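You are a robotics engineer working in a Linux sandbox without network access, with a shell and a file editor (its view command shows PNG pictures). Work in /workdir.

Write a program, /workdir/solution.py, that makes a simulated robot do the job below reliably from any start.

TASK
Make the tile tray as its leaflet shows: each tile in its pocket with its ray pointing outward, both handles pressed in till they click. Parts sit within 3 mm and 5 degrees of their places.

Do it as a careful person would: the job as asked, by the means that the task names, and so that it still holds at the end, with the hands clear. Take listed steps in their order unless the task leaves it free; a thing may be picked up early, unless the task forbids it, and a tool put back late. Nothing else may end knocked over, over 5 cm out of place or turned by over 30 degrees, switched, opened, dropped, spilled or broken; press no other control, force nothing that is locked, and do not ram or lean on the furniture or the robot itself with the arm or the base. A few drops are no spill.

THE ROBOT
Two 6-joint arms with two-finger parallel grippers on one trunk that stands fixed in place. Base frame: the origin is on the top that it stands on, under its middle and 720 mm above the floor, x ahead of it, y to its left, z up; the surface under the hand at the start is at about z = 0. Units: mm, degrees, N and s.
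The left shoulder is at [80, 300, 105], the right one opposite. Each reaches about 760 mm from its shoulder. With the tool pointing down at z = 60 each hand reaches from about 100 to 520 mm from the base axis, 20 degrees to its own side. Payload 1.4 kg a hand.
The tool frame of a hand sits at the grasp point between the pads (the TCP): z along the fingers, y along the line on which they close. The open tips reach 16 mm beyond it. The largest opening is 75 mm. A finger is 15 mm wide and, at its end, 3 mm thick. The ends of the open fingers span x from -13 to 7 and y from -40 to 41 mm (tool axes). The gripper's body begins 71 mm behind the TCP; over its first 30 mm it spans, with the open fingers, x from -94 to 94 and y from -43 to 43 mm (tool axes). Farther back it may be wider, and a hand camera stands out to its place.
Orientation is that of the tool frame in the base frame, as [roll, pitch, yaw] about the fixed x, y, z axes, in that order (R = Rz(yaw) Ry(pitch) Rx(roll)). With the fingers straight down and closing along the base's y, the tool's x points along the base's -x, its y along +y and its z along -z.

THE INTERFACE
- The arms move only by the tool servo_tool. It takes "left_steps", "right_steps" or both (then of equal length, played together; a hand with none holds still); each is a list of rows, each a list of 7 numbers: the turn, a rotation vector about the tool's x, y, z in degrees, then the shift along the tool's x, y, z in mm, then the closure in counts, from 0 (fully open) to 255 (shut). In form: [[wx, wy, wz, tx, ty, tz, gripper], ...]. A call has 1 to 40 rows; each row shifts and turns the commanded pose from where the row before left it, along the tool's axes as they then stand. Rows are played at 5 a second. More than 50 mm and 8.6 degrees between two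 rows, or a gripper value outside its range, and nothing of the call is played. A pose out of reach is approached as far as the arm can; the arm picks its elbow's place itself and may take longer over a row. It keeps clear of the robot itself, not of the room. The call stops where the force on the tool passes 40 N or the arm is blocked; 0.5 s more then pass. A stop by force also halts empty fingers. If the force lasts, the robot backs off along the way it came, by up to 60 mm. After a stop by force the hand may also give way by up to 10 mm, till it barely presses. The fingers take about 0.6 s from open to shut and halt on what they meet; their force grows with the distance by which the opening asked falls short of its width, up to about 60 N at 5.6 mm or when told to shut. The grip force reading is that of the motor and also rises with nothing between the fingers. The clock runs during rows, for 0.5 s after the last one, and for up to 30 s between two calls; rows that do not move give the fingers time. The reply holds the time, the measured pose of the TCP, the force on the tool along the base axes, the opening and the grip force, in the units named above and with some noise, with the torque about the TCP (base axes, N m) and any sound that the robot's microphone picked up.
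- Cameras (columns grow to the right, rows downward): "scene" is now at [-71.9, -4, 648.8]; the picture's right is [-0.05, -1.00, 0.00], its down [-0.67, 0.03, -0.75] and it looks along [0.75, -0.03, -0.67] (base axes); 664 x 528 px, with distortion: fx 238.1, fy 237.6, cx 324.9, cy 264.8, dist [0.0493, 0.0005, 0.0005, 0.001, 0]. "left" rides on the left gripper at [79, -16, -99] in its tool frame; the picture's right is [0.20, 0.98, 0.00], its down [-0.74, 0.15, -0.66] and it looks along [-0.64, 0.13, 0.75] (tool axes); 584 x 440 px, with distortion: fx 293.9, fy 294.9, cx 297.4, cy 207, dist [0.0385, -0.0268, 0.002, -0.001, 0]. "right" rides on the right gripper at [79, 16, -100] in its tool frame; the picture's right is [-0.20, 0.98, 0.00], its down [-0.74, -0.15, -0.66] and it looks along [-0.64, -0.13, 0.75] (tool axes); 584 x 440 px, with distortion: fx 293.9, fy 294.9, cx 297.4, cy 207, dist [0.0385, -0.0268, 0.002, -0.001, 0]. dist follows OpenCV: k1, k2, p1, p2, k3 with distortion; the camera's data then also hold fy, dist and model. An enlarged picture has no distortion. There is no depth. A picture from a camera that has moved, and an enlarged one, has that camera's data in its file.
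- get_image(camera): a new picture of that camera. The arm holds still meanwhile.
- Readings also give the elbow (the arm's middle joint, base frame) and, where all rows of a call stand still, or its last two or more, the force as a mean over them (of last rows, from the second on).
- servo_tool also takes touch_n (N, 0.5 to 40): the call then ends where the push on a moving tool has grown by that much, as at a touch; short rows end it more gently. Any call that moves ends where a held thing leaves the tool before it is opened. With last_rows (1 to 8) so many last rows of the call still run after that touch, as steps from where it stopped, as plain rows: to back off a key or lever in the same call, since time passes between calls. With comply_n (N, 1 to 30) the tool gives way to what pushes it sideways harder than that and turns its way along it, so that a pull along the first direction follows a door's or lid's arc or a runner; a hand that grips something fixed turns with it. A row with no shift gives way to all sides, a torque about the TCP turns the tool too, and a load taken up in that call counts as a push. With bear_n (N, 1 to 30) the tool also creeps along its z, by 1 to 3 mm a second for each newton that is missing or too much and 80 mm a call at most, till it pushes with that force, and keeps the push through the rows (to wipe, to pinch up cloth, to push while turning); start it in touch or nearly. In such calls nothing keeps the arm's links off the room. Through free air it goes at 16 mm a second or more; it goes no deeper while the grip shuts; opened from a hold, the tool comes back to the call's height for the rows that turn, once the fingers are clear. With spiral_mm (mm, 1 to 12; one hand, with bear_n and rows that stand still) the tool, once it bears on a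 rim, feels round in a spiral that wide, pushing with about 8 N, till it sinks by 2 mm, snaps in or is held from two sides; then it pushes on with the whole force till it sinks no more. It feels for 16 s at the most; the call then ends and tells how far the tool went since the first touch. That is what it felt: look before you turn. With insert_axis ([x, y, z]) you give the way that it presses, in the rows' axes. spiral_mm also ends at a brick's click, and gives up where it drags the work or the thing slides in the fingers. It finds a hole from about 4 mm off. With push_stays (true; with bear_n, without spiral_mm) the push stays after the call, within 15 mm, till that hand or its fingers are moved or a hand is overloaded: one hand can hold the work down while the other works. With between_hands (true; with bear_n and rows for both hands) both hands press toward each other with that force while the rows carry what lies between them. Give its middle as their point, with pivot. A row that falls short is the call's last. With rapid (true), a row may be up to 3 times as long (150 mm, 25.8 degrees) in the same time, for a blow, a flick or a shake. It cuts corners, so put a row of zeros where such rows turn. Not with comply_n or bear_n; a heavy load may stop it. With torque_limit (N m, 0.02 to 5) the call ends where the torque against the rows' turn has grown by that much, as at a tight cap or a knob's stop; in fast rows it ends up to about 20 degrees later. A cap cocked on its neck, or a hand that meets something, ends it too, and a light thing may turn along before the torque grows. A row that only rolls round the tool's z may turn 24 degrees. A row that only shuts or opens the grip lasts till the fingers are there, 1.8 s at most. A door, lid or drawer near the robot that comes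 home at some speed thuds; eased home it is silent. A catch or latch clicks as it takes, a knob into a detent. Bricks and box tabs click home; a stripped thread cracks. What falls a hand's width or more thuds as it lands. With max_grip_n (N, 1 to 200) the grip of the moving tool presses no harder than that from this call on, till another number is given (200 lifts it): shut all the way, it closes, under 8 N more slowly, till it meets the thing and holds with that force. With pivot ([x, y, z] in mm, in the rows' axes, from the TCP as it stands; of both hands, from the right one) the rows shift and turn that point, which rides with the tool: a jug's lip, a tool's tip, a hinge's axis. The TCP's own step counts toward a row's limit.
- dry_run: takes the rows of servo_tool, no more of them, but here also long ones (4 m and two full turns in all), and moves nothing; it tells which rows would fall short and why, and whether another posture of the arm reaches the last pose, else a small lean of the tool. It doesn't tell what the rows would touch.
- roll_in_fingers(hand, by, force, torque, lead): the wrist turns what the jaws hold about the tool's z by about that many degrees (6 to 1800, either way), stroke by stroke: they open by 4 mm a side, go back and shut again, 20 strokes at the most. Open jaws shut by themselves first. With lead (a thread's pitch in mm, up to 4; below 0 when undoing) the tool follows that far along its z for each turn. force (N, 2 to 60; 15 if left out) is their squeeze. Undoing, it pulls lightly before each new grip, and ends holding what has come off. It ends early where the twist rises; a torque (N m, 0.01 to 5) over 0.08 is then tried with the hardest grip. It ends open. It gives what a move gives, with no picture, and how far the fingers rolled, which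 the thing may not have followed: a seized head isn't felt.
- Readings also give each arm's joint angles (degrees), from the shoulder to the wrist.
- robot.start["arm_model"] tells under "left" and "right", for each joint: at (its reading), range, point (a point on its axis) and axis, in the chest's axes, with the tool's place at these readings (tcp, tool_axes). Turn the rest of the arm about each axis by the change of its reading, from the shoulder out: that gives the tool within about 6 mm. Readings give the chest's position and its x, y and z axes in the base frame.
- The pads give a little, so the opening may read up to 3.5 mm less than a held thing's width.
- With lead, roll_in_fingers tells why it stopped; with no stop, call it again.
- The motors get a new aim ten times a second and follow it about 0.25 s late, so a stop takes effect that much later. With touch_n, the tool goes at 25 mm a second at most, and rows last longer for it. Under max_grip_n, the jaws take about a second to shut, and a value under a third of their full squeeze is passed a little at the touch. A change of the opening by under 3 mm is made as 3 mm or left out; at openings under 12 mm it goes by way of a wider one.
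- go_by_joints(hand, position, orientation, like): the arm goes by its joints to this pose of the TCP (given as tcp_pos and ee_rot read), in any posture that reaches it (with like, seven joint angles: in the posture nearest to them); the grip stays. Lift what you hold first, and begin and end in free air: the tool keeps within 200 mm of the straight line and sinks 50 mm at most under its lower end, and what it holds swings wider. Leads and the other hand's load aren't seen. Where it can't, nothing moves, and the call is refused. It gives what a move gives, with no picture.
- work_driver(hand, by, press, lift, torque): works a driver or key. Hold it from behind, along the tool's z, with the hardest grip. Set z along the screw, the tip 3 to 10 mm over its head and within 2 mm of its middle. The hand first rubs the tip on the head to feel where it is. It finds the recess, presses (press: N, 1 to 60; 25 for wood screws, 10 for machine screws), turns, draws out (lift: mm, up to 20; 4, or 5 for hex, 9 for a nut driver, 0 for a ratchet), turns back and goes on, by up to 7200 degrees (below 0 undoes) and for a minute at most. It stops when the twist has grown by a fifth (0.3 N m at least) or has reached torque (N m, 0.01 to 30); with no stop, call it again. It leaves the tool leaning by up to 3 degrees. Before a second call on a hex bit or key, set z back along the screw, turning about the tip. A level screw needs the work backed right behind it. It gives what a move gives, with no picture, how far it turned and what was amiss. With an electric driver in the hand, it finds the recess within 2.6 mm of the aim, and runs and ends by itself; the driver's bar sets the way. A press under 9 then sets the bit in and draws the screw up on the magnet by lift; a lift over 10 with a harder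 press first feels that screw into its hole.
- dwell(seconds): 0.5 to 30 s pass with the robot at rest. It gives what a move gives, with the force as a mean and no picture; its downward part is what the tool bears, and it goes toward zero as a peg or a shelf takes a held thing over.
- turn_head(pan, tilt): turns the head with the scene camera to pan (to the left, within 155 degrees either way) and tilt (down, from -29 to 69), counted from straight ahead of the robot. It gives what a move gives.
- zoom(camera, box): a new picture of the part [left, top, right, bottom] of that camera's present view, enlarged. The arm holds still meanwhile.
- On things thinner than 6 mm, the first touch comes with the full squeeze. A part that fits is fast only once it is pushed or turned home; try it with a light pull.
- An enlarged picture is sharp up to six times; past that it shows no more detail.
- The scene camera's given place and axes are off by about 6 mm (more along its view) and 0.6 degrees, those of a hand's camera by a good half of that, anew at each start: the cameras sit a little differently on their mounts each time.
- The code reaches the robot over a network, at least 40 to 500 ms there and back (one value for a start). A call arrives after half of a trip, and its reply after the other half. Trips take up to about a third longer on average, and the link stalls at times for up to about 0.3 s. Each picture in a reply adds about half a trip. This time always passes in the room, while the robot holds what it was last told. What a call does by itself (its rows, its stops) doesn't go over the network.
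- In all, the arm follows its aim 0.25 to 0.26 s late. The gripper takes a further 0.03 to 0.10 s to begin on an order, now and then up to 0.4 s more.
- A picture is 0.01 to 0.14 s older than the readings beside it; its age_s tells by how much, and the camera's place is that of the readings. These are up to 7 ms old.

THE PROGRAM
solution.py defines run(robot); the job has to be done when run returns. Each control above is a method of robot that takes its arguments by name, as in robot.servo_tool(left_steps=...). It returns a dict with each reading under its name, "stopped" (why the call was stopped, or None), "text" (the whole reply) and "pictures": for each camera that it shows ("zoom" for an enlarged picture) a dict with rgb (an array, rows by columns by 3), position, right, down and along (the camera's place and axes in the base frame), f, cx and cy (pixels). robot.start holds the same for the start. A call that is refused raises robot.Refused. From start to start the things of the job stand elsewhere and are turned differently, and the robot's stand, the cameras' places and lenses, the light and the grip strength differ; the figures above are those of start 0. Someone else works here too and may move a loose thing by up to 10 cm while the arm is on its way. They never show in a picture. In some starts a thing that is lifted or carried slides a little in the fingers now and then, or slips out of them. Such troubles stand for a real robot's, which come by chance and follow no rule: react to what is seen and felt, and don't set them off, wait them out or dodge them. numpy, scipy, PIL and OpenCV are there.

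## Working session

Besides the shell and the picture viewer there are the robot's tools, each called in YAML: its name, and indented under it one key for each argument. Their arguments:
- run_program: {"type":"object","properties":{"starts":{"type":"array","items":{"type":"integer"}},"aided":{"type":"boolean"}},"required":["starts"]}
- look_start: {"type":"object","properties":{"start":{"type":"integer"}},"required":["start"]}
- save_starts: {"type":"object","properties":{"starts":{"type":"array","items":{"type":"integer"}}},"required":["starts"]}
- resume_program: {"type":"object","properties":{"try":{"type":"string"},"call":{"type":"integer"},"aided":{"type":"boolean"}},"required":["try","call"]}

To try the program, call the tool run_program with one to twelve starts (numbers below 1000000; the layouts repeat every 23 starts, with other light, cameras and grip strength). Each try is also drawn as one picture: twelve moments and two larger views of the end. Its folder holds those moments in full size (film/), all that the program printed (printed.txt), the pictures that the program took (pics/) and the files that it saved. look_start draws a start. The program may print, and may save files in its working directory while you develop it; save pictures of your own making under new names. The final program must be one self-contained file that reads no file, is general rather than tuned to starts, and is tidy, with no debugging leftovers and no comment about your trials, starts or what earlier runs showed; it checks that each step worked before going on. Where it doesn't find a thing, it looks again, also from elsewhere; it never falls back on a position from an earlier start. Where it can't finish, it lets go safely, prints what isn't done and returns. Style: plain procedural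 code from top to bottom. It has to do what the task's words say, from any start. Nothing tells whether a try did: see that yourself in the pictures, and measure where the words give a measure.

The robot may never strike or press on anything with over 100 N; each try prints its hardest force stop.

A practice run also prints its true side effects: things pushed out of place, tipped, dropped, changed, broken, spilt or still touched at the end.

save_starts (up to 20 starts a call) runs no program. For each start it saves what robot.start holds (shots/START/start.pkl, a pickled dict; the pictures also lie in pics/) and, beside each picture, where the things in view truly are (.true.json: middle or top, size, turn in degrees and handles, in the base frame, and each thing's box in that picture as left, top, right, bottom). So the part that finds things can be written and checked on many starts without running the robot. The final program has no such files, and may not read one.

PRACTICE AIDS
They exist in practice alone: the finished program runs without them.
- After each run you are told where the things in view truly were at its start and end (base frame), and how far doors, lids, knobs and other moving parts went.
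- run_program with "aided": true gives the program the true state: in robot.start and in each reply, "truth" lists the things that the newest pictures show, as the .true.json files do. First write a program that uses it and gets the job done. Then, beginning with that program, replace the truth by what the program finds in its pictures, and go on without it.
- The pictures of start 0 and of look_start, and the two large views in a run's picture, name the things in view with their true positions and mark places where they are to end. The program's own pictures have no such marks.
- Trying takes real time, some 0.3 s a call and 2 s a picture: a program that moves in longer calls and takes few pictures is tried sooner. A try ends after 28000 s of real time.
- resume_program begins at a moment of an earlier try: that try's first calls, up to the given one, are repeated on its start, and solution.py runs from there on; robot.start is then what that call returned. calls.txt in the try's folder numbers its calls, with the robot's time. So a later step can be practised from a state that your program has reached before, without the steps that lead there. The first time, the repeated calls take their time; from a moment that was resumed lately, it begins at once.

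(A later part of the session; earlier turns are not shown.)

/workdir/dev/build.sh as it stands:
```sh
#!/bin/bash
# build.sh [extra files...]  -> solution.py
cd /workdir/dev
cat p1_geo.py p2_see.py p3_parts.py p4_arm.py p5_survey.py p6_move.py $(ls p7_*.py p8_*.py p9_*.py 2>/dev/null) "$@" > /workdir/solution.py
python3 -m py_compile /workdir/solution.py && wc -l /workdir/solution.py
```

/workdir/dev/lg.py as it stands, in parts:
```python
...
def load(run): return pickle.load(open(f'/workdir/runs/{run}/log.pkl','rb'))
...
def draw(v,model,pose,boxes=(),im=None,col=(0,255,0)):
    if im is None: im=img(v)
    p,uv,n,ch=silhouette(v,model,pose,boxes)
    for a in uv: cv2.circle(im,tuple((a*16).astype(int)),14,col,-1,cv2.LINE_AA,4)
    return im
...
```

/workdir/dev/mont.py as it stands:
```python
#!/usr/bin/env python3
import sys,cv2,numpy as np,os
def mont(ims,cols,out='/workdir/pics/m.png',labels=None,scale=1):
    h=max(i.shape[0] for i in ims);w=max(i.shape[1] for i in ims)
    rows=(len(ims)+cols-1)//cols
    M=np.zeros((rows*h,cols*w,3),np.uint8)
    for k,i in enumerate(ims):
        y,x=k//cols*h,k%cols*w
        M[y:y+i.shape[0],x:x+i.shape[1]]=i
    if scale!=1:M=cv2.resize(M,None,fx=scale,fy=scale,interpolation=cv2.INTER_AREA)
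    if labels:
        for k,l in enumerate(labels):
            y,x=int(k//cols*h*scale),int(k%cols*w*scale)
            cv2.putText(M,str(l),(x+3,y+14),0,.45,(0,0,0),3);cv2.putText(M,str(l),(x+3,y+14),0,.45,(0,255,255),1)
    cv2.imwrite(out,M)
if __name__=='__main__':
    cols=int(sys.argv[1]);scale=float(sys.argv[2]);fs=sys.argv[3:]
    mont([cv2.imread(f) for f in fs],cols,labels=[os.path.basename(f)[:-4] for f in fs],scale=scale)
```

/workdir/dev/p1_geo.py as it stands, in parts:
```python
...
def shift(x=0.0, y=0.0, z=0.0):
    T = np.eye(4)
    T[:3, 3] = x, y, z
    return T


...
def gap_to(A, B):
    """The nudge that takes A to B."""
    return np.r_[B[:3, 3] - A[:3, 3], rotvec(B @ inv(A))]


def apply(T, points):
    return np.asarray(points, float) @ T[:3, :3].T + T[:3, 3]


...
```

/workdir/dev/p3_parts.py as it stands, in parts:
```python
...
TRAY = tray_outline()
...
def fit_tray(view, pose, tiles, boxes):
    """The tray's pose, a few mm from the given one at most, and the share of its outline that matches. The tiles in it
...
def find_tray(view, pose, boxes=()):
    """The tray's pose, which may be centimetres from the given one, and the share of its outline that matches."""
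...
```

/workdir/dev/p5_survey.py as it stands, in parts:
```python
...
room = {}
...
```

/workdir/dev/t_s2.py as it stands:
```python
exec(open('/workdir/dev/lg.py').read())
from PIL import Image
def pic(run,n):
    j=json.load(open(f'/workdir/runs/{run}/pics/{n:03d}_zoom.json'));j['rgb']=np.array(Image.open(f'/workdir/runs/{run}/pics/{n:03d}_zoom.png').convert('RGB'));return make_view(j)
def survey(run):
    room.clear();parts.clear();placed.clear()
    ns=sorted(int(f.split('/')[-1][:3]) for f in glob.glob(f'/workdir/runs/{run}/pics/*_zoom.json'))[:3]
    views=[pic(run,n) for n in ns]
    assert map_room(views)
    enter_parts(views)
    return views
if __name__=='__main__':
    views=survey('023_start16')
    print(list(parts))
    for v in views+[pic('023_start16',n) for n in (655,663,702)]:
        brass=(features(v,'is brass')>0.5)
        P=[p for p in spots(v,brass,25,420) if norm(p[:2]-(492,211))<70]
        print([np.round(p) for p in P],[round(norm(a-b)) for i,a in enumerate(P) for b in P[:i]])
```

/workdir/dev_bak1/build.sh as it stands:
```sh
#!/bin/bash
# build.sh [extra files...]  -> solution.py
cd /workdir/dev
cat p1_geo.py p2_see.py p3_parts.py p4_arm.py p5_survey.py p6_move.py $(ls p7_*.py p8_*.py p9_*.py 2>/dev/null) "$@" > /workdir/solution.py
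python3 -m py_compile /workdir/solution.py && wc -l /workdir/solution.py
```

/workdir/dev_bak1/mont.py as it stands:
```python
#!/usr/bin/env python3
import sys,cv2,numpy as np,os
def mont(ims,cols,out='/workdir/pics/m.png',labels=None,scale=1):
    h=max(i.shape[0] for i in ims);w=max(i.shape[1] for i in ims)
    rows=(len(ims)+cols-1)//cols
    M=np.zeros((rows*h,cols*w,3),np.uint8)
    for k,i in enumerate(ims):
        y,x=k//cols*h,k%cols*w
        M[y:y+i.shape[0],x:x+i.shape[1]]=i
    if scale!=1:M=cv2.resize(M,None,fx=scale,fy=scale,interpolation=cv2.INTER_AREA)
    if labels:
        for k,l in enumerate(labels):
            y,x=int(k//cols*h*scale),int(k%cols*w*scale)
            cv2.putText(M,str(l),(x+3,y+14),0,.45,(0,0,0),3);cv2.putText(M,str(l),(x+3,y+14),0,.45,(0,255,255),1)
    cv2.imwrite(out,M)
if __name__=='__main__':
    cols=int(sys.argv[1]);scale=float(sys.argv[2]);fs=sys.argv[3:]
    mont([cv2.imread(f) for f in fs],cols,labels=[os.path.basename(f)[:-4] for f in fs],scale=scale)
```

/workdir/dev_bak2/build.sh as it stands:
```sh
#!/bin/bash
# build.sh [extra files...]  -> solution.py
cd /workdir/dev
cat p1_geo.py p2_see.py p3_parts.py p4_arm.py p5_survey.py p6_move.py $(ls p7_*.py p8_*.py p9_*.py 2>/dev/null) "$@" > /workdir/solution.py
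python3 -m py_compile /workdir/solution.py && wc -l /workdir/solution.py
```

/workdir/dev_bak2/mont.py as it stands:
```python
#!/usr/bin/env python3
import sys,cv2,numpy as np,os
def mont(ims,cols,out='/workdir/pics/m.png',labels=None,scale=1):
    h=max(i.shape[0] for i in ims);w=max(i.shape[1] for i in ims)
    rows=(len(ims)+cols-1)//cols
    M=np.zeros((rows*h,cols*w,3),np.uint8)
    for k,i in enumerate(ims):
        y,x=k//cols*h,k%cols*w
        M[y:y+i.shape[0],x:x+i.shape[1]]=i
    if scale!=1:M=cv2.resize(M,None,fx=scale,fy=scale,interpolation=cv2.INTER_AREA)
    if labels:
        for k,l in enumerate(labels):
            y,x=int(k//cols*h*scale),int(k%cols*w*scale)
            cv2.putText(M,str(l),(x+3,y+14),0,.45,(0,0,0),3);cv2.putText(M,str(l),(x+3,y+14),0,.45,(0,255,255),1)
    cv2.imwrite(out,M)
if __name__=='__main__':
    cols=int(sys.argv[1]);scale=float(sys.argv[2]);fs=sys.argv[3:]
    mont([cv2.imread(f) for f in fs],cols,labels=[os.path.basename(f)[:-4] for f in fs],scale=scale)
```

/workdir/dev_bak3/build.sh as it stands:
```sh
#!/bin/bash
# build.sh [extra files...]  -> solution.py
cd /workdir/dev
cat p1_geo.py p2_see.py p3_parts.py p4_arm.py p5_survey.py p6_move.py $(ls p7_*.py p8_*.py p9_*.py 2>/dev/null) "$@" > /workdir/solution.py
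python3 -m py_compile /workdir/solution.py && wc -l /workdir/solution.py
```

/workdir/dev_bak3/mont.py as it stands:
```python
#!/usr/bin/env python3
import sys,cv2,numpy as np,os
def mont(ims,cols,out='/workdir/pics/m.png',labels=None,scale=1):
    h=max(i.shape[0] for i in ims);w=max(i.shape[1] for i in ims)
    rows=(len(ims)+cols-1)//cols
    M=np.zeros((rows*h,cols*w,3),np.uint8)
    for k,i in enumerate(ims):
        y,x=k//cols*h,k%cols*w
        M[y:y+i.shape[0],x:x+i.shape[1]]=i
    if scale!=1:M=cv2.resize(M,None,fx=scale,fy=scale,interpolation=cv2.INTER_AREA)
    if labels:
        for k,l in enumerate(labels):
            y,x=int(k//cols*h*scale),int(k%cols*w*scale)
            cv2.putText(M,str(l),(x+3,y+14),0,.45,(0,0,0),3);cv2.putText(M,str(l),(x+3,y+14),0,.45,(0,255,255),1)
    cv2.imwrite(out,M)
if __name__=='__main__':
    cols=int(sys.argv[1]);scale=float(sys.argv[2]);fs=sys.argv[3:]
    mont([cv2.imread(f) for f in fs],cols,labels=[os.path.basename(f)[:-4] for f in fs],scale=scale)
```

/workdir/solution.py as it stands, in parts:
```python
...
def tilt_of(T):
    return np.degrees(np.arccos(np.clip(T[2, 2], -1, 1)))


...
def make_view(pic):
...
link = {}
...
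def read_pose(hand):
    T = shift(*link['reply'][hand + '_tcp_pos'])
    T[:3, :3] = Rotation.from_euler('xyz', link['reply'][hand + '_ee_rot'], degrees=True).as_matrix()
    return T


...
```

View /workdir/pics/m.png

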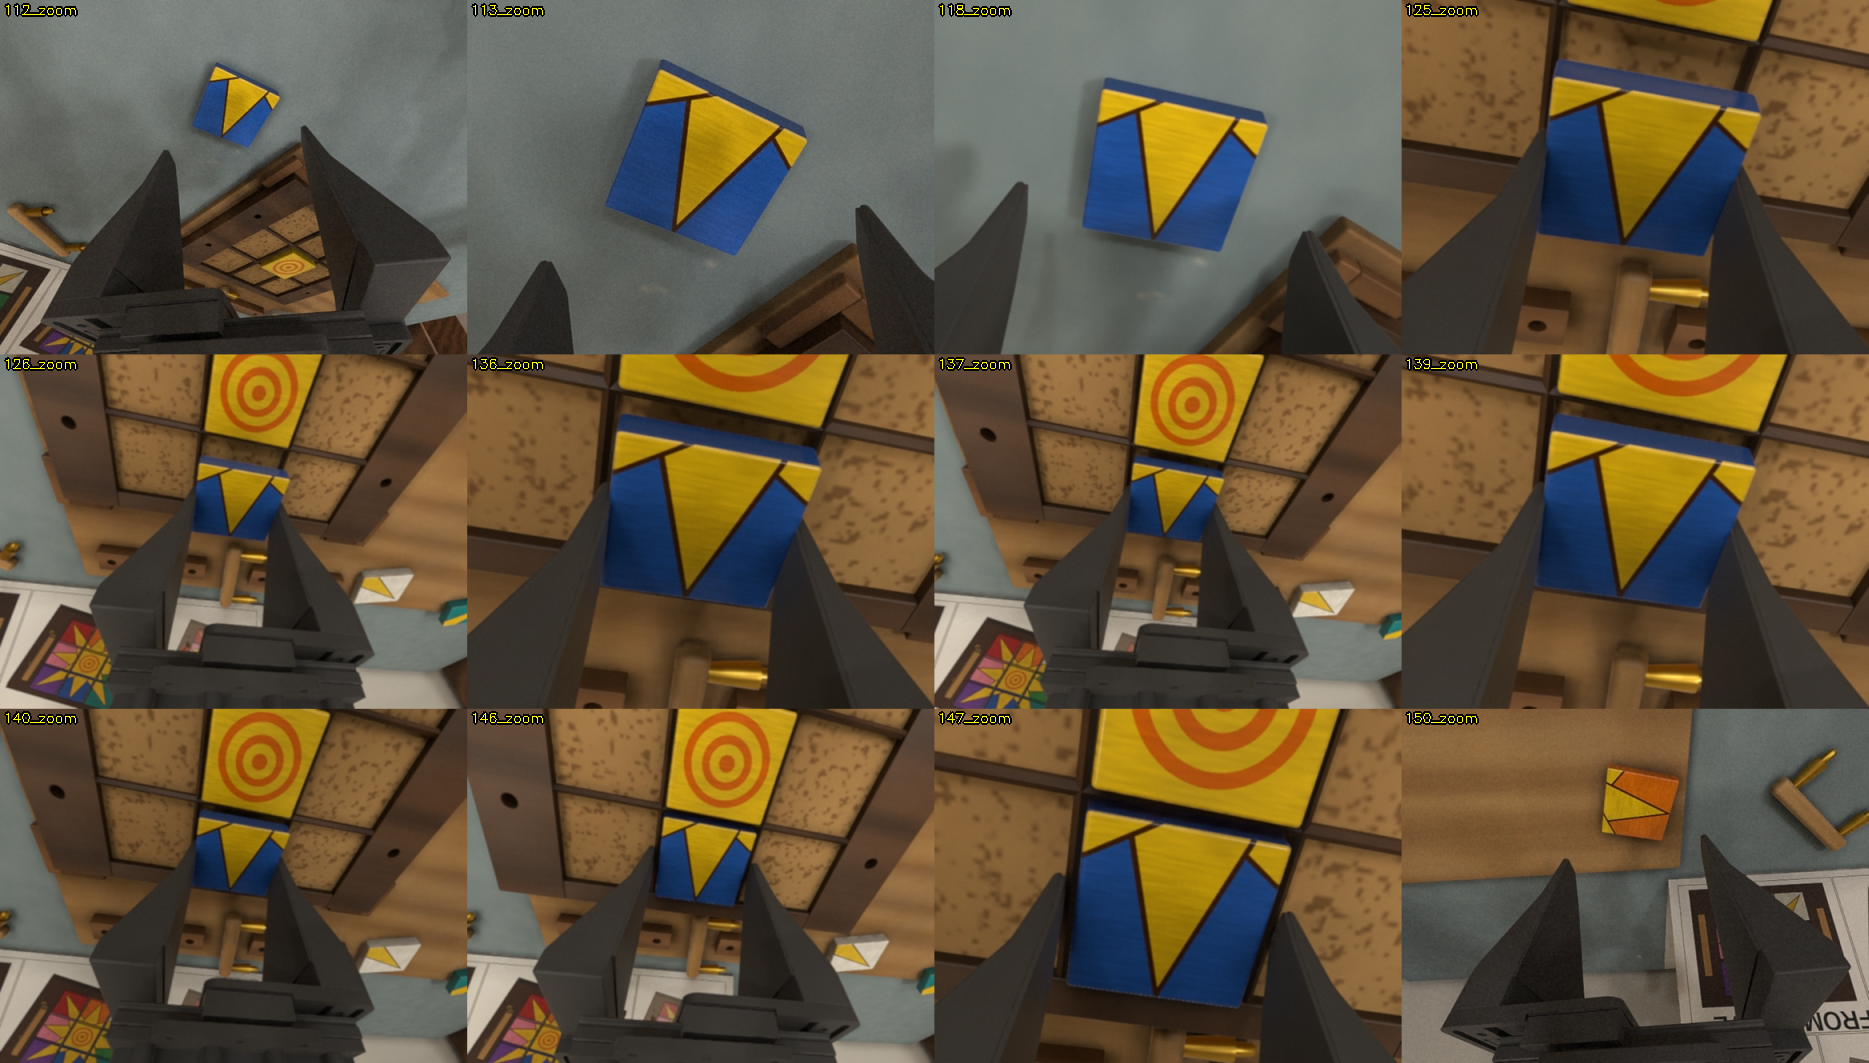

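```bash
cd /workdir/dev; cat > t_s5.py <<'E'
exec(open('/workdir/dev/t_s2.py').read().split("if __name__")[0])
run='025_start43'
survey(run);print(room['tray'][:3,3])
ims=[]
for n in (126,137,140,146):
    v=pic(run,n)
    best=max((find_tray(v,shift(z=dz)@room['tray'],[]) for dz in (0,15,25)),key=lambda f:f[1])
    seen,share=fit_tray(v,best[0],{'yellow'},[])
    print(n,round(share,2),gap_to(room['tray'],seen),'camera over tray',apply(inv(seen),v['pose'][:3,3]))
    ims.append(draw(v,TRAY,seen))
ims+= [cv2.resize(cv2.imread(f'/workdir/runs/{run}/pics/{n}_zoom.png'),None,fx=1,fy=1) for n in (139,147)]
mont(ims,3)
E
python3 t_s5.py; ls ../runs/025_start43/pics | sed -n 1,400p | grep png | tr '\n' ' ' | cut -c1-1500
```

```text
[316. 142.  24.]
126 0.78 [-2.94  4.6   0.54  0.14  1.05  3.06] camera over tray [-24.51 -18.21 134.79]
137 0.78 [-3.84  3.1   0.34  0.24  1.15  2.73] camera over tray [-26.28 -16.58 121.34]
140 0.78 [-4.    3.22  0.22  0.25  1.17  2.71] camera over tray [-26.32 -17.69 122.25]
146 0.79 [-3.28  4.27 14.06  0.75 -6.53  2.31] camera over tray [ -9.61 -18.29 125.97]
000_left.png 000_right.png 000_scene.png 006_zoom.png 008_zoom.png 010_zoom.png 014_zoom.png 015_zoom.png 018_zoom.png 019_zoom.png 022_zoom.png 023_zoom.png 025_zoom.png 026_zoom.png 029_zoom.png 032_zoom.png 037_zoom.png 038_zoom.png 041_zoom.png 042_zoom.png 044_zoom.png 045_zoom.png 048_zoom.png 049_zoom.png 053_zoom.png 054_zoom.png 058_zoom.png 066_zoom.png 067_zoom.png 077_zoom.png 078_zoom.png 084_zoom.png 085_zoom.png 087_zoom.png 088_zoom.png 092_zoom.png 102_zoom.png 112_zoom.png 113_zoom.png 118_zoom.png 125_zoom.png 126_zoom.png 136_zoom.png 137_zoom.png 139_zoom.png 140_zoom.png 146_zoom.png 147_zoom.png 150_zoom.png 151_zoom.png 155_zoom.png 157_zoom.png 158_zoom.png 160_zoom.png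 169_zoom.png 171_zoom.png 173_zoom.png 177_zoom.png 178_zoom.png 181_zoom.png 189_zoom.png 197_zoom.png 198_zoom.png 204_zoom.png 210_zoom.png 211_zoom.png 213_zoom.png 214_zoom.png 216_zoom.png 217_zoom.png 220_zoom.png 221_zoom.png 223_zoom.png 224_zoom.png 226_zoom.png 227_zoom.png 229_zoom.png 230_zoom.png 232_zoom.png 233_zoom.png 235_zoom.png 236_zoom.png 244_zoom.png 246_zoom.png 248_zoom.png 252_zoom.png 259_zoom.png 260_zoom.png 263_zoom.png 270_zoom.png 271_zoom.png 275_zoom.png 277_zoom.png 279_zoom.png 283_zoom.png 290_zoom.png 291_zoom.png 295_zoom.png 301_zoom.png 302_zoom.png 306_zoom.png 309_zoom.png 311_zoom.png 314_zoom.png 321_zoom.png 322_zoom.png 326_zoom.png 333_zoom.png 334_zoom.png 339_zoom.png 341_zoom.png 343_zoom.png 346_zoom.png 354_zoom.png 355_zoom.png 358
```

View /workdir/pics/m.png

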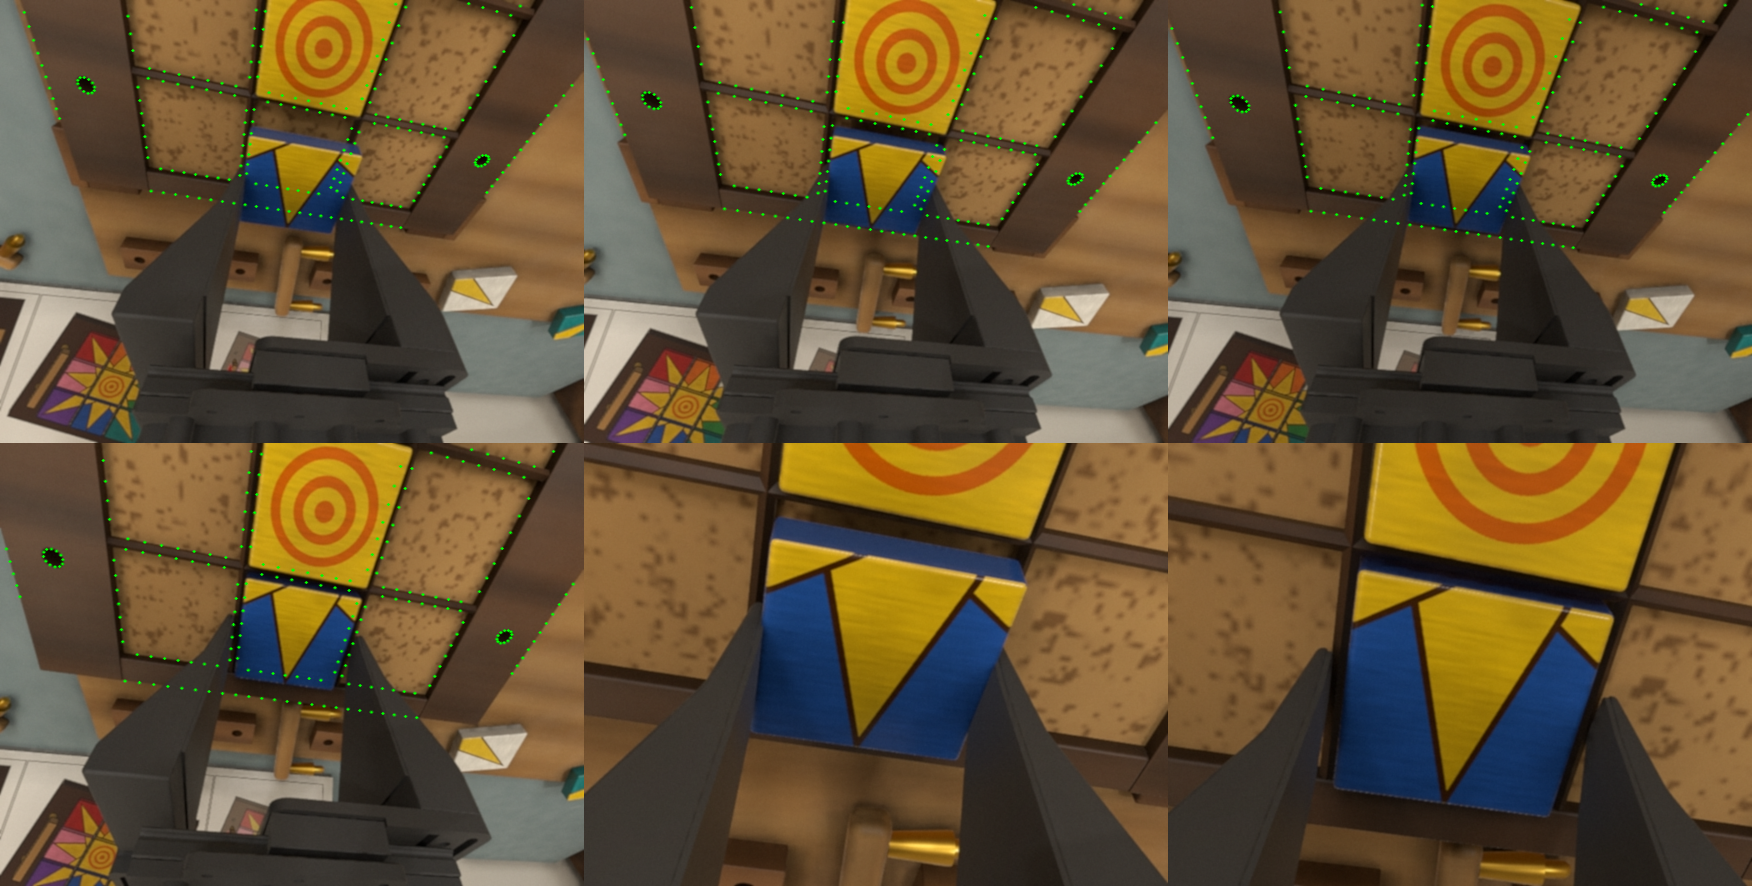

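```bash
cd /workdir/dev; cat >> t_s5.py <<'E'
st=pickle.load(open('/workdir/shots/20/start.pkl','rb'))
link['reply']=st;cam=inv(read_pose('left'))@make_view(st['pictures']['left'])['pose']
for n in (126,137,140,146):
    v=pic(run,n)
    best=max((find_tray(v,shift(z=dz)@room['tray'],[]) for dz in (0,15,25)),key=lambda f:f[1])
    seen,share=fit_tray(v,best[0],{'yellow'},[])
    T=v['pose']@inv(cam)
    print(n,'tips in tray',apply(inv(seen)@T,[(1.5,-25,16),(1.5,25,16)]).ravel(),'tcp',T[:3,3], tilt_of(T))
E
python3 t_s5.py | tail -4
cat > probe1.py <<'E'
import numpy as np
def show(tag, r):
    t = r.get('truth') or []
    t = t.get('things', []) if isinstance(t, dict) else t
    print(tag, r.get('time'), r['left_tcp_pos'], r['left_ee_rot'], r['left_wrist_force'], r['left_finger_gap'], r['left_grasp_force'], r.get('stopped'),
          [(x['name'], x['centre'], x['tilt']) for x in t if x['name'] in ('tray frame', 'blue tile')])
def run(robot):
    show('start', robot.start)
    def step(tag, rows):
        r = robot.servo_tool(left_steps=rows); show(tag, r)
        robot.zoom(camera='left', box=[190, 50, 410, 216])
    c = 255 * (1 - 50.5 / 74.9)
    robot.zoom(camera='left', box=[190, 50, 410, 216])
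    step('open', [[0, 0, 0, 0, 0, 0, c]])
    for k in range(5):
        step('up', [[0, 0, 0, 0, 0, -4, c]] * 2)
E
cp probe1.py ../solution.py
```

```text
126 tips in tray [ 52.51 -24.7   18.82  52.5   25.29  19.55] tcp [367.71 149.33  58.72] 178.35784615024963
137 tips in tray [ 50.4  -23.61   5.18  50.35  26.39   5.65] tcp [364.47 148.6   44.71] 178.24207056559965
140 tips in tray [ 49.3  -24.75   5.39  49.31  25.24   5.89] tcp [363.44 147.5   44.8 ] 177.7349807483618
146 tips in tray [ 48.74 -24.69  -0.44  48.97  25.3    0.38] tcp [363.43 148.01  59.51] 177.01594624185887
```

resume_program:
  try: "025_start43"
  call: 116
  aided: true

```text
start 43: the program ran to its end; ended at 214 s after 13 calls; force stops 0; side effects: mosaic frame is still touched; picture: runs/026_start43/film.png
truly, at the start (base frame, mm): teal tile middle [493.0, 462.0, 15.0], turned 31.0 degrees; blue tile middle [229.0, 479.0, 12.0], turned -175.0 degrees; purple tile middle [312.0, -407.0, 15.0], turned 149.0 degrees; green tile middle [415.0, -427.0, 15.0], turned 114.0 degrees; yellow tile middle [306.0, 344.0, 15.0], turned -6.0 degrees; pink tile middle [257.0, -215.0, 15.0], turned 96.0 degrees; white tile middle [466.0, 325.0, 15.0], turned -162.0 degrees; orange tile middle [458.0, -226.0, 15.0], turned 166.0 degrees; red tile middle [385.0, 441.0, 15.0], turned 104.0 degrees; tray handle middle [480.0, 178.0, 16.0], turned 92.0 degrees; tray handle middle [471.0, -76.0, 6.0], turned 141.0 degrees; tile parts board middle [375.0, -340.0, 5.0], turned -90.0 degrees; tile work board middle [355.0, 245.0, 11.0], turned -90.0 degrees; tray frame middle [310.0, 147.0, 17.0], turned -90.0 degrees; tile tray leaflet middle [640.0, 10.0, 133.0], turned -90.0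 degrees
truly, at the end (base frame, mm): teal tile middle [493.0, 462.0, 15.0], turned 31.0 degrees; blue tile middle [363.0, 146.0, 45.0], turned -90.0 degrees; purple tile middle [312.0, -407.0, 15.0], turned 149.0 degrees; green tile middle [415.0, -427.0, 15.0], turned 114.0 degrees; yellow tile middle [311.0, 147.0, 38.0], turned -91.0 degrees; pink tile middle [257.0, -215.0, 15.0], turned 96.0 degrees; white tile middle [466.0, 325.0, 15.0], turned -162.0 degrees; orange tile middle [458.0, -226.0, 15.0], turned 166.0 degrees; red tile middle [385.0, 441.0, 15.0], turned 104.0 degrees; tray handle middle [480.0, 178.0, 16.0], turned 90.0 degrees; tray handle middle [471.0, -76.0, 6.0], turned 141.0 degrees; tray frame middle [312.0, 147.0, 31.0], turned -90.0 degrees; tile work board middle [355.0, 245.0, 11.0], turned -90.0 degrees; tile parts board middle [375.0, -340.0, 5.0], turned -90.0 degrees; tile tray leaflet middle [640.0, 10.0, 133.0], turned -90.0 degrees
start 206.9 [364.2, 146.4, 40.1] [179.3, -2.0, -177.5] [2.7, -0.9, 4.4] 46.9 54.0 None [('blue tile', [363.0, 146.0, 28.0], 1), ('tray frame', [310.0, 147.0, 17.0], 0)]
open 208.4 [363.2, 146.9, 37.5] [179.2, -1.9, -177.5] [2.0, 0.0, 3.2] 55.8 42.9 None [('blue tile', [363.0, 147.0, 24.0], 0), ('tray frame', [310.0, 147.0, 17.0], 0)]
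up 209.4 [362.8, 147.5, 38.0] [179.1, -2.1, -177.5] [-0.5, 2.0, -2.0] 55.8 42.7 None [('blue tile', [363.0, 147.0, 24.0], 0), ('tray frame', [310.0, 147.0, 17.0], 0)]
up 210.5 [363.3, 147.6, 41.1] [179.0, -2.1, -177.5] [-2.2, 0.0, -4.3] 55.8 42.7 None [('blue tile', [363.0, 146.0, 27.0], 1), ('tray frame', [311.0, 147.0, 19.0], 1)]
up 211.6 [363.1, 147.5, 47.5] [178.9, -2.4, -177.5] [-1.5, 0.5, -3.6] 55.8 42.2 None [('blue tile', [363.0, 146.0, 33.0], 3), ('tray frame', [311.0, 147.0, 23.0], 3)]
up 212.7 [363.6, 147.2, 55.1] [178.8, -2.6, -177.6] [-1.9, 0.9, -4.0] 55.8 42.1 None [('blue tile', [363.0, 146.0, 40.0], 6), ('tray frame', [312.0, 147.0, 27.0], 6)]
up 213.8 [363.6, 147.2, 61.0] [178.7, -2.8, -177.6] [-1.0, -0.2, -3.3] 55.8 41.7 None [('blue tile', [363.0, 146.0, 45.0], 9), ('tray frame', [312.0, 147.0, 31.0], 9)]
```

```bash
cd /workdir/dev; ./build.sh
```

```text
1810 /workdir/solution.py
```

```bash
cd /workdir/dev; cat > t_rel.py <<'E'
exec(open('/workdir/dev/lg.py').read())
c=255*(1-50.5/74.9)
rows=[]
for d in sorted(glob.glob('/workdir/runs/0[12][0-9]_start*/log.pkl')):
    run=d.split('/')[-2]
    if int(run[:3])<18: continue
    R=[x for x in load(run) if 'reply' in x and x['call']=='servo_tool']
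    out=[]
    for a,b,n,m in zip(R,R[1:],R[2:],R[3:]):
        st=b['kw'].get('left_steps')
        if st and len(st)==1 and abs(st[0][6]-c)<0.5:
            ra,rb,rn,rm=(x['reply'] for x in (a,b,n,m))
            rows.append((rb['left_finger_gap'],rb['left_grasp_force'],rb['left_tcp_pos'][2]-ra['left_tcp_pos'][2],ra['left_wrist_force'][2],rn['left_finger_gap'],rm['left_finger_gap'],rm['left_grasp_force']))
            out.append(f"{rb['left_finger_gap']}/{rb['left_grasp_force']:.0f}/{rows[-1][2]:.1f}")
    print(run,' '.join(out))
rows=np.array(rows);print(len(rows));print(np.percentile(rows,[0,5,25,50,75,95,100],axis=0))
E
python3 t_rel.py
```

```text
018_start0 51.1/0/0.1 50.8/0/0.0 50.8/0/0.0 50.8/0/0.0 50.0/0/-0.3 51.1/0/-0.3 50.4/2/0.0 50.8/0/-0.8 51.1/0/-0.1 50.8/0/0.0
018_start1 50.8/0/-0.3 51.1/0/-0.1 50.8/0/0.3 50.8/0/0.5 51.1/0/0.4 50.8/0/-0.5 51.1/0/0.0 50.8/0/-1.0 48.0/0/0.3 51.1/0/0.0 50.8/0/0.1 49.9/0/0.1
018_start2 50.9/0/0.1 50.9/0/-0.8 50.9/0/0.5 50.0/0/-0.8 50.9/0/0.5 50.9/0/0.1 50.9/0/-0.2 50.8/0/-0.2 50.9/0/-0.2 50.9/0/0.6 50.9/0/-0.2 50.0/0/0.4 50.8/0/-1.8 50.9/0/0.1
018_start3 51.0/0/-0.1 51.0/0/0.1 51.2/1/-0.3 51.0/0/-0.4 50.1/0/0.2 51.0/0/0.1 50.1/0/0.2 50.7/3/-0.3 50.4/1/-0.4 51.0/0/-0.2
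018_start4 
018_start5 50.9/0/0.3 51.1/1/-0.1 51.1/0/-0.3 50.9/0/0.3 50.9/0/-0.4 50.9/0/-0.2
019_start10 50.9/0/-0.5 51.1/1/0.0 50.9/0/0.6 51.1/1/0.1
019_start11 50.0/0/0.2 51.1/0/0.7 51.1/0/0.1 51.1/0/0.2 51.1/0/0.1 51.1/0/0.0 51.5/2/-0.1 51.1/1/0.2 50.0/0/0.8
019_start4 51.0/0/0.1 50.7/0/-0.1 51.0/1/0.0 51.0/0/0.4 51.0/0/0.6 51.0/0/-0.2 51.3/1/-0.1 51.0/0/0.4 51.0/0/0.4
019_start5 50.9/0/-0.1 48.1/0/-0.2 50.0/0/-0.1 50.0/0/0.4 50.8/0/0.1 50.0/0/0.8 50.2/2/0.0 50.8/0/0.1 50.9/0/0.7
019_start6 50.2/0/0.0 50.9/0/0.5 50.9/0/0.0
019_start7 51.0/0/0.4 51.2/0/0.1 50.1/0/0.2 50.1/0/0.1 51.1/1/-0.3 51.0/0/0.0 51.0/0/0.0 51.0/0/0.2 51.4/2/0.3
019_start8 50.8/0/-0.1 50.8/0/-0.2 51.0/0/0.9
019_start9 50.7/0/-0.2 50.1/0/-0.1 51.0/0/0.0 51.0/0/-0.2 51.0/0/0.3 51.0/0/-0.1 50.6/3/-0.2 51.0/0/0.3 51.1/1/-0.2 51.0/0/0.1
020_start10 
020_start11 
020_start2 
020_start6 
020_start8 
020_start9 
021_start23 50.2/0/-0.5 50.2/0/-0.3 50.2/0/0.4 50.2/0/-0.7 50.8/0/-0.4 50.2/0/-0.4 51.2/0/0.1 51.2/0/-0.1 51.2/0/-0.1 50.2/1/0.0 50.8/0/0.0 50.2/0/-0.5 51.2/0/-0.4
021_start29 50.3/1/-1.1 50.0/0/-0.9 50.0/0/-0.6 50.7/0/-1.7 51.0/0/-0.7 51.0/0/0.0 50.0/0/-0.1 51.0/0/-0.1 50.0/0/0.0 50.0/0/-2.0 51.0/0/-0.4
021_start31 50.9/1/-0.6 50.9/0/-0.1 50.9/0/-0.6 50.9/0/0.1 50.5/0/0.0 50.9/0/-0.2 50.9/0/-0.9 50.9/0/-0.3 50.9/0/0.0 50.9/0/-0.2 50.9/0/-0.4 50.9/0/0.3
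021_start33 50.2/0/-0.5 50.2/0/-0.2 51.2/1/0.6 50.2/0/-0.2 51.2/0/-0.2 51.2/0/-0.3 51.2/0/0.8 50.2/0/0.5 50.2/0/0.2 51.2/0/0.8 50.2/0/0.5 50.2/0/0.0 50.2/0/-0.5 50.5/1/-0.6
022_start24 50.9/0/0.3 51.1/0/-0.1 50.9/0/0.1 50.9/0/0.7 50.2/0/0.3 50.9/0/-0.2 48.1/0/0.4 51.1/0/-0.1 50.9/0/0.2
022_start25 51.0/0/0.6 51.2/2/-0.3 51.2/1/-0.2 51.0/0/0.4 51.0/0/0.5 50.2/0/0.7 50.4/2/-0.3 51.0/0/0.6 51.0/0/0.0
022_start26 51.0/0/-0.1 51.0/0/-0.1 51.0/0/0.0 51.0/0/-0.4 51.0/0/0.1 51.0/0/0.0 50.4/2/-0.4 51.2/1/-0.1 50.8/0/-0.1
022_start27 50.0/0/-1.0 51.0/0/0.1 50.2/0/0.7 51.0/0/0.0 51.0/0/0.1 50.8/0/0.4 51.0/0/0.0 51.0/0/0.0 50.2/0/0.1
022_start28 51.0/0/0.5 51.0/0/0.7 50.8/0/-0.1 51.0/0/0.9 51.0/0/0.0 51.0/0/0.6 51.0/0/0.9 50.8/0/-0.7 51.0/0/1.0
022_start30 48.7/0/0.1 50.1/0/0.0 50.1/0/-0.1 50.1/0/-0.3 50.1/0/0.5 50.1/0/-0.2 50.4/2/-0.1 51.0/0/0.0 50.4/2/-0.1
022_start32 50.8/0/-0.3 51.0/0/-0.6 51.2/1/-0.1 50.8/0/-0.3 51.0/0/-0.2 50.8/0/-0.1 50.8/0/-0.6 51.2/0/-0.1 51.2/0/0.1 51.2/1/-0.1
022_start34 50.8/0/0.1 50.8/0/-0.4 50.2/0/0.1 51.2/0/-0.1 51.2/0/0.5 51.2/0/0.0 50.2/1/0.1 51.2/0/0.6 51.2/0/0.7
022_start46 50.2/0/0.1 51.4/0/-0.4 51.1/1/-0.6 55.7/58/-1.9 49.9/0/0.2 50.9/0/-0.1 51.1/0/-0.1 50.9/0/0.2 50.9/0/0.4
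022_start52 50.9/0/0.3 51.0/0/0.2 51.0/0/-0.8 51.0/0/0.5 51.0/0/0.2 50.9/0/0.0 51.2/1/0.0 51.2/1/0.1 50.9/0/0.1
022_start54 50.9/0/0.7 50.9/0/0.0 50.9/0/0.5 50.9/0/0.0 50.9/0/0.1 50.9/0/-0.2 51.1/1/0.0 50.9/0/0.4 50.9/0/0.7
022_start56 50.9/0/-0.4 51.1/0/-0.8 50.9/0/0.1 50.9/0/-0.4 50.2/0/0.4 50.2/0/-0.3 51.7/3/0.2 50.9/0/0.7 50.9/0/0.4
267
[[48.    0.   -2.   -0.5  48.7  48.7   0.  ]
 [50.    0.   -0.77  0.13 50.   50.    0.  ]
 [50.7   0.   -0.2   1.95 50.7  50.7   0.  ]
 [50.9   0.1   0.    3.   50.9  50.9   0.1 ]
 [51.    0.2   0.2   3.9  51.   51.    0.1 ]
 [51.2   1.4   0.7   5.37 51.2  51.2   0.2 ]
 [55.7  58.2   1.    7.5  51.4  51.4   0.2 ]]
```

```bash
cd /workdir; awk '$1>=480' runs/025_start40/calls.txt | awk '{printf "%s:%s:%s ", $1,$2,substr($4,1,2)}'; echo; cd runs/025_start40/pics;  python3 - <<'E'
import json,glob,numpy as np
for f in sorted(glob.glob('*.json')):
    j=json.load(open(f))
    p=np.array([515,175,18.])-j['position']
    z=p@j['along'];u=j['f']*(p@j['right'])/z+j['cx'];v=j['f']*(p@j['down'])/z+j['cy']
    n=int(f[:3])
    if (n>560): print(f[:3],np.round(j['position']),round(z),round(u),round(v),round(j['f']), '*' if z>0 and 0<u<600 and 0<v<450 else '')
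E
```

```text
480:692.4:zo 481:697.0:se 482:698.2:se 483:698.3:zo 484:701.7:se 485:701.7:zo 486:702.0:zo 487:705.9:se 488:705.9:zo 489:706.2:zo 490:708.9:se 491:710.1:se 492:710.1:zo 493:712.1:se 494:714.1:se 495:715.4:se 496:716.4:se 497:717.4:se 498:719.1:se 499:723.6:se 500:723.6:zo 501:723.9:zo 502:728.1:se 503:729.3:se 504:729.4:zo 505:732.4:se 506:732.4:zo 507:732.6:zo 508:738.9:se 509:740.0:se 510:740.1:zo 511:742.7:se 512:742.8:zo 513:743.0:zo 514:745.8:se 515:747.0:se 516:747.0:zo 517:754.1:se 518:754.1:zo 519:754.4:zo 520:756.2:se 521:757.4:se 522:757.4:zo 523:759.4:se 524:761.4:se 525:763.4:se 526:765.3:se 527:767.3:se 528:768.7:se 529:769.6:se 530:770.6:se 531:772.4:se 532:775.8:se 533:775.8:zo 534:776.0:zo 535:780.8:se 536:781.9:se 537:782.0:zo 538:785.4:se 539:785.4:zo 540:785.7:zo 541:789.2:se 542:790.4:se 543:790.5:zo 544:792.4:se 545:794.4:se 546:796.4:se 547:797.9:se 548:798.9:se 549:799.8:se 550:801.6:se 551:806.4:se 552:806.5:zo 553:806.7:zo 554:810.4:se 555:811.6:se 556:811.6:zo 557:815.2:se 558:815.3:zo 559:815.5:zo 560:820.7:se 561:821.8:se 562:821.9:zo 563:825.3:se 564:825.4:zo 565:825.6:zo 566:829.1:se 567:830.3:se 568:830.4:zo 569:836.6:se 570:836.6:zo 571:836.9:zo 572:839.8:se 573:841.0:se 574:841.0:zo 575:843.0:se 576:845.0:se 577:846.3:se 578:847.3:se 579:848.3:se 580:850.0:se 581:855.1:se 582:855.1:zo 583:855.3:zo 584:859.6:se 585:860.8:se 586:860.9:zo 587:864.0:se 588:864.0:zo 589:864.2:zo 590:869.5:se 591:870.7:se 592:870.8:zo 593:873.4:se 594:873.4:zo 595:873.7:zo 596:876.5:se 597:877.7:se 598:877.7:zo 599:884.8:se 600:884.8:zo 601:885.1:zo 602:892.4:se 603:893.6:se 604:893.6:zo 605:898.7:se 606:898.8:zo 607:899.0:zo 608:902.8:se 609:903.9:se 610:904.0:zo 611:909.2:se 612:909.3:zo 613:909.5:zo 614:915.5:se 615:916.7:se 616:916.7:zo 617:918.7:se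 618:920.7:se 619:922.7:se 620:924.6:se 621:926.6:se 622:928.2:se 623:929.1:se 624:930.1:se 625:931.9:se 626:935.3:se 627:941.8:se 628:943.0:se 629:947.4:se 630:949.1:tu 
563 [528.  73. 133.] 152 302 234 476 *
565 [476. 257. 169.] 171 283 144 310 *
567 [476. 257. 169.] 171 270 207 555 *
570 [508. 251. 142.] 144 267 208 466 *
581 [388. 198. 142.] 176 289 164 316 *
582 [388. 198. 142.] 176 287 212 573 *
585 [530.  77. 135.] 151 303 231 478 *
587 [401. 144. 148.] 171 287 150 310 *
588 [401. 144. 148.] 171 300 219 559 *
591 [532.  93. 151.] 155 303 232 488 *
601 [388. 196. 139.] 173 286 156 308 *
602 [388. 196. 139.] 173 297 213 566 *
605 [508. 266. 130.] 142 270 212 464 *
607 [391. 195. 146.] 174 294 144 313 *
608 [391. 195. 145.] 174 287 211 568 *
611 [534.  96. 146.] 150 303 230 475 *
613 [401. 143. 152.] 174 289 148 313 *
614 [401. 143. 152.] 174 306 224 564 *
617 [530.  91. 146.] 153 300 239 478 *
620 [414. 247. 148.] 175 287 150 316 *
621 [414. 247. 148.] 175 279 209 575 *
624 [508. 250. 143.] 144 267 212 465 *
632 [390. 166. 145.] 174 294 159 314 *
633 [390. 166. 145.] 174 298 214 571 *
636 [509. 268. 137.] 148 265 217 476 *
638 [398. 223. 141.] 172 293 152 312 *
639 [398. 223. 141.] 172 288 213 564 *
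642 [530.  74. 131.] 150 301 235 469 *
644 [431. 117. 157.] 167 284 149 312 *
645 [431. 117. 157.] 167 304 229 542 *
648 [529.  74. 135.] 152 302 234 478 *
651 [476. 258. 173.] 174 283 143 310 *
652 [476. 258. 173.] 174 270 207 562 *
655 [528.  74. 131.] 150 303 235 468 *
657 [389. 199. 144.] 174 286 149 314 *
658 [389. 199. 144.] 175 294 213 571 *
661 [508. 266. 133.] 144 268 212 470 *
663 [400. 142. 152.] 175 294 152 315 *
664 [400. 142. 152.] 175 299 215 575 *
667 [508. 252. 143.] 146 266 215 466 *
```

```bash
cd /workdir/runs/025_start40/pics; fs=$(ls *_zoom.png | awk -F_ '$1>=500 && $1<=615'); echo $fs;  python3 /workdir/dev/mont.py 7 0.48 $fs
```

```text
509_zoom.png 510_zoom.png 513_zoom.png 525_zoom.png 526_zoom.png 529_zoom.png 531_zoom.png 532_zoom.png 534_zoom.png 535_zoom.png 538_zoom.png 547_zoom.png 548_zoom.png 551_zoom.png 553_zoom.png 554_zoom.png 557_zoom.png 559_zoom.png 560_zoom.png 563_zoom.png 565_zoom.png 567_zoom.png 570_zoom.png 581_zoom.png 582_zoom.png 585_zoom.png 587_zoom.png 588_zoom.png 591_zoom.png 601_zoom.png 602_zoom.png 605_zoom.png 607_zoom.png 608_zoom.png 611_zoom.png 613_zoom.png 614_zoom.png
```

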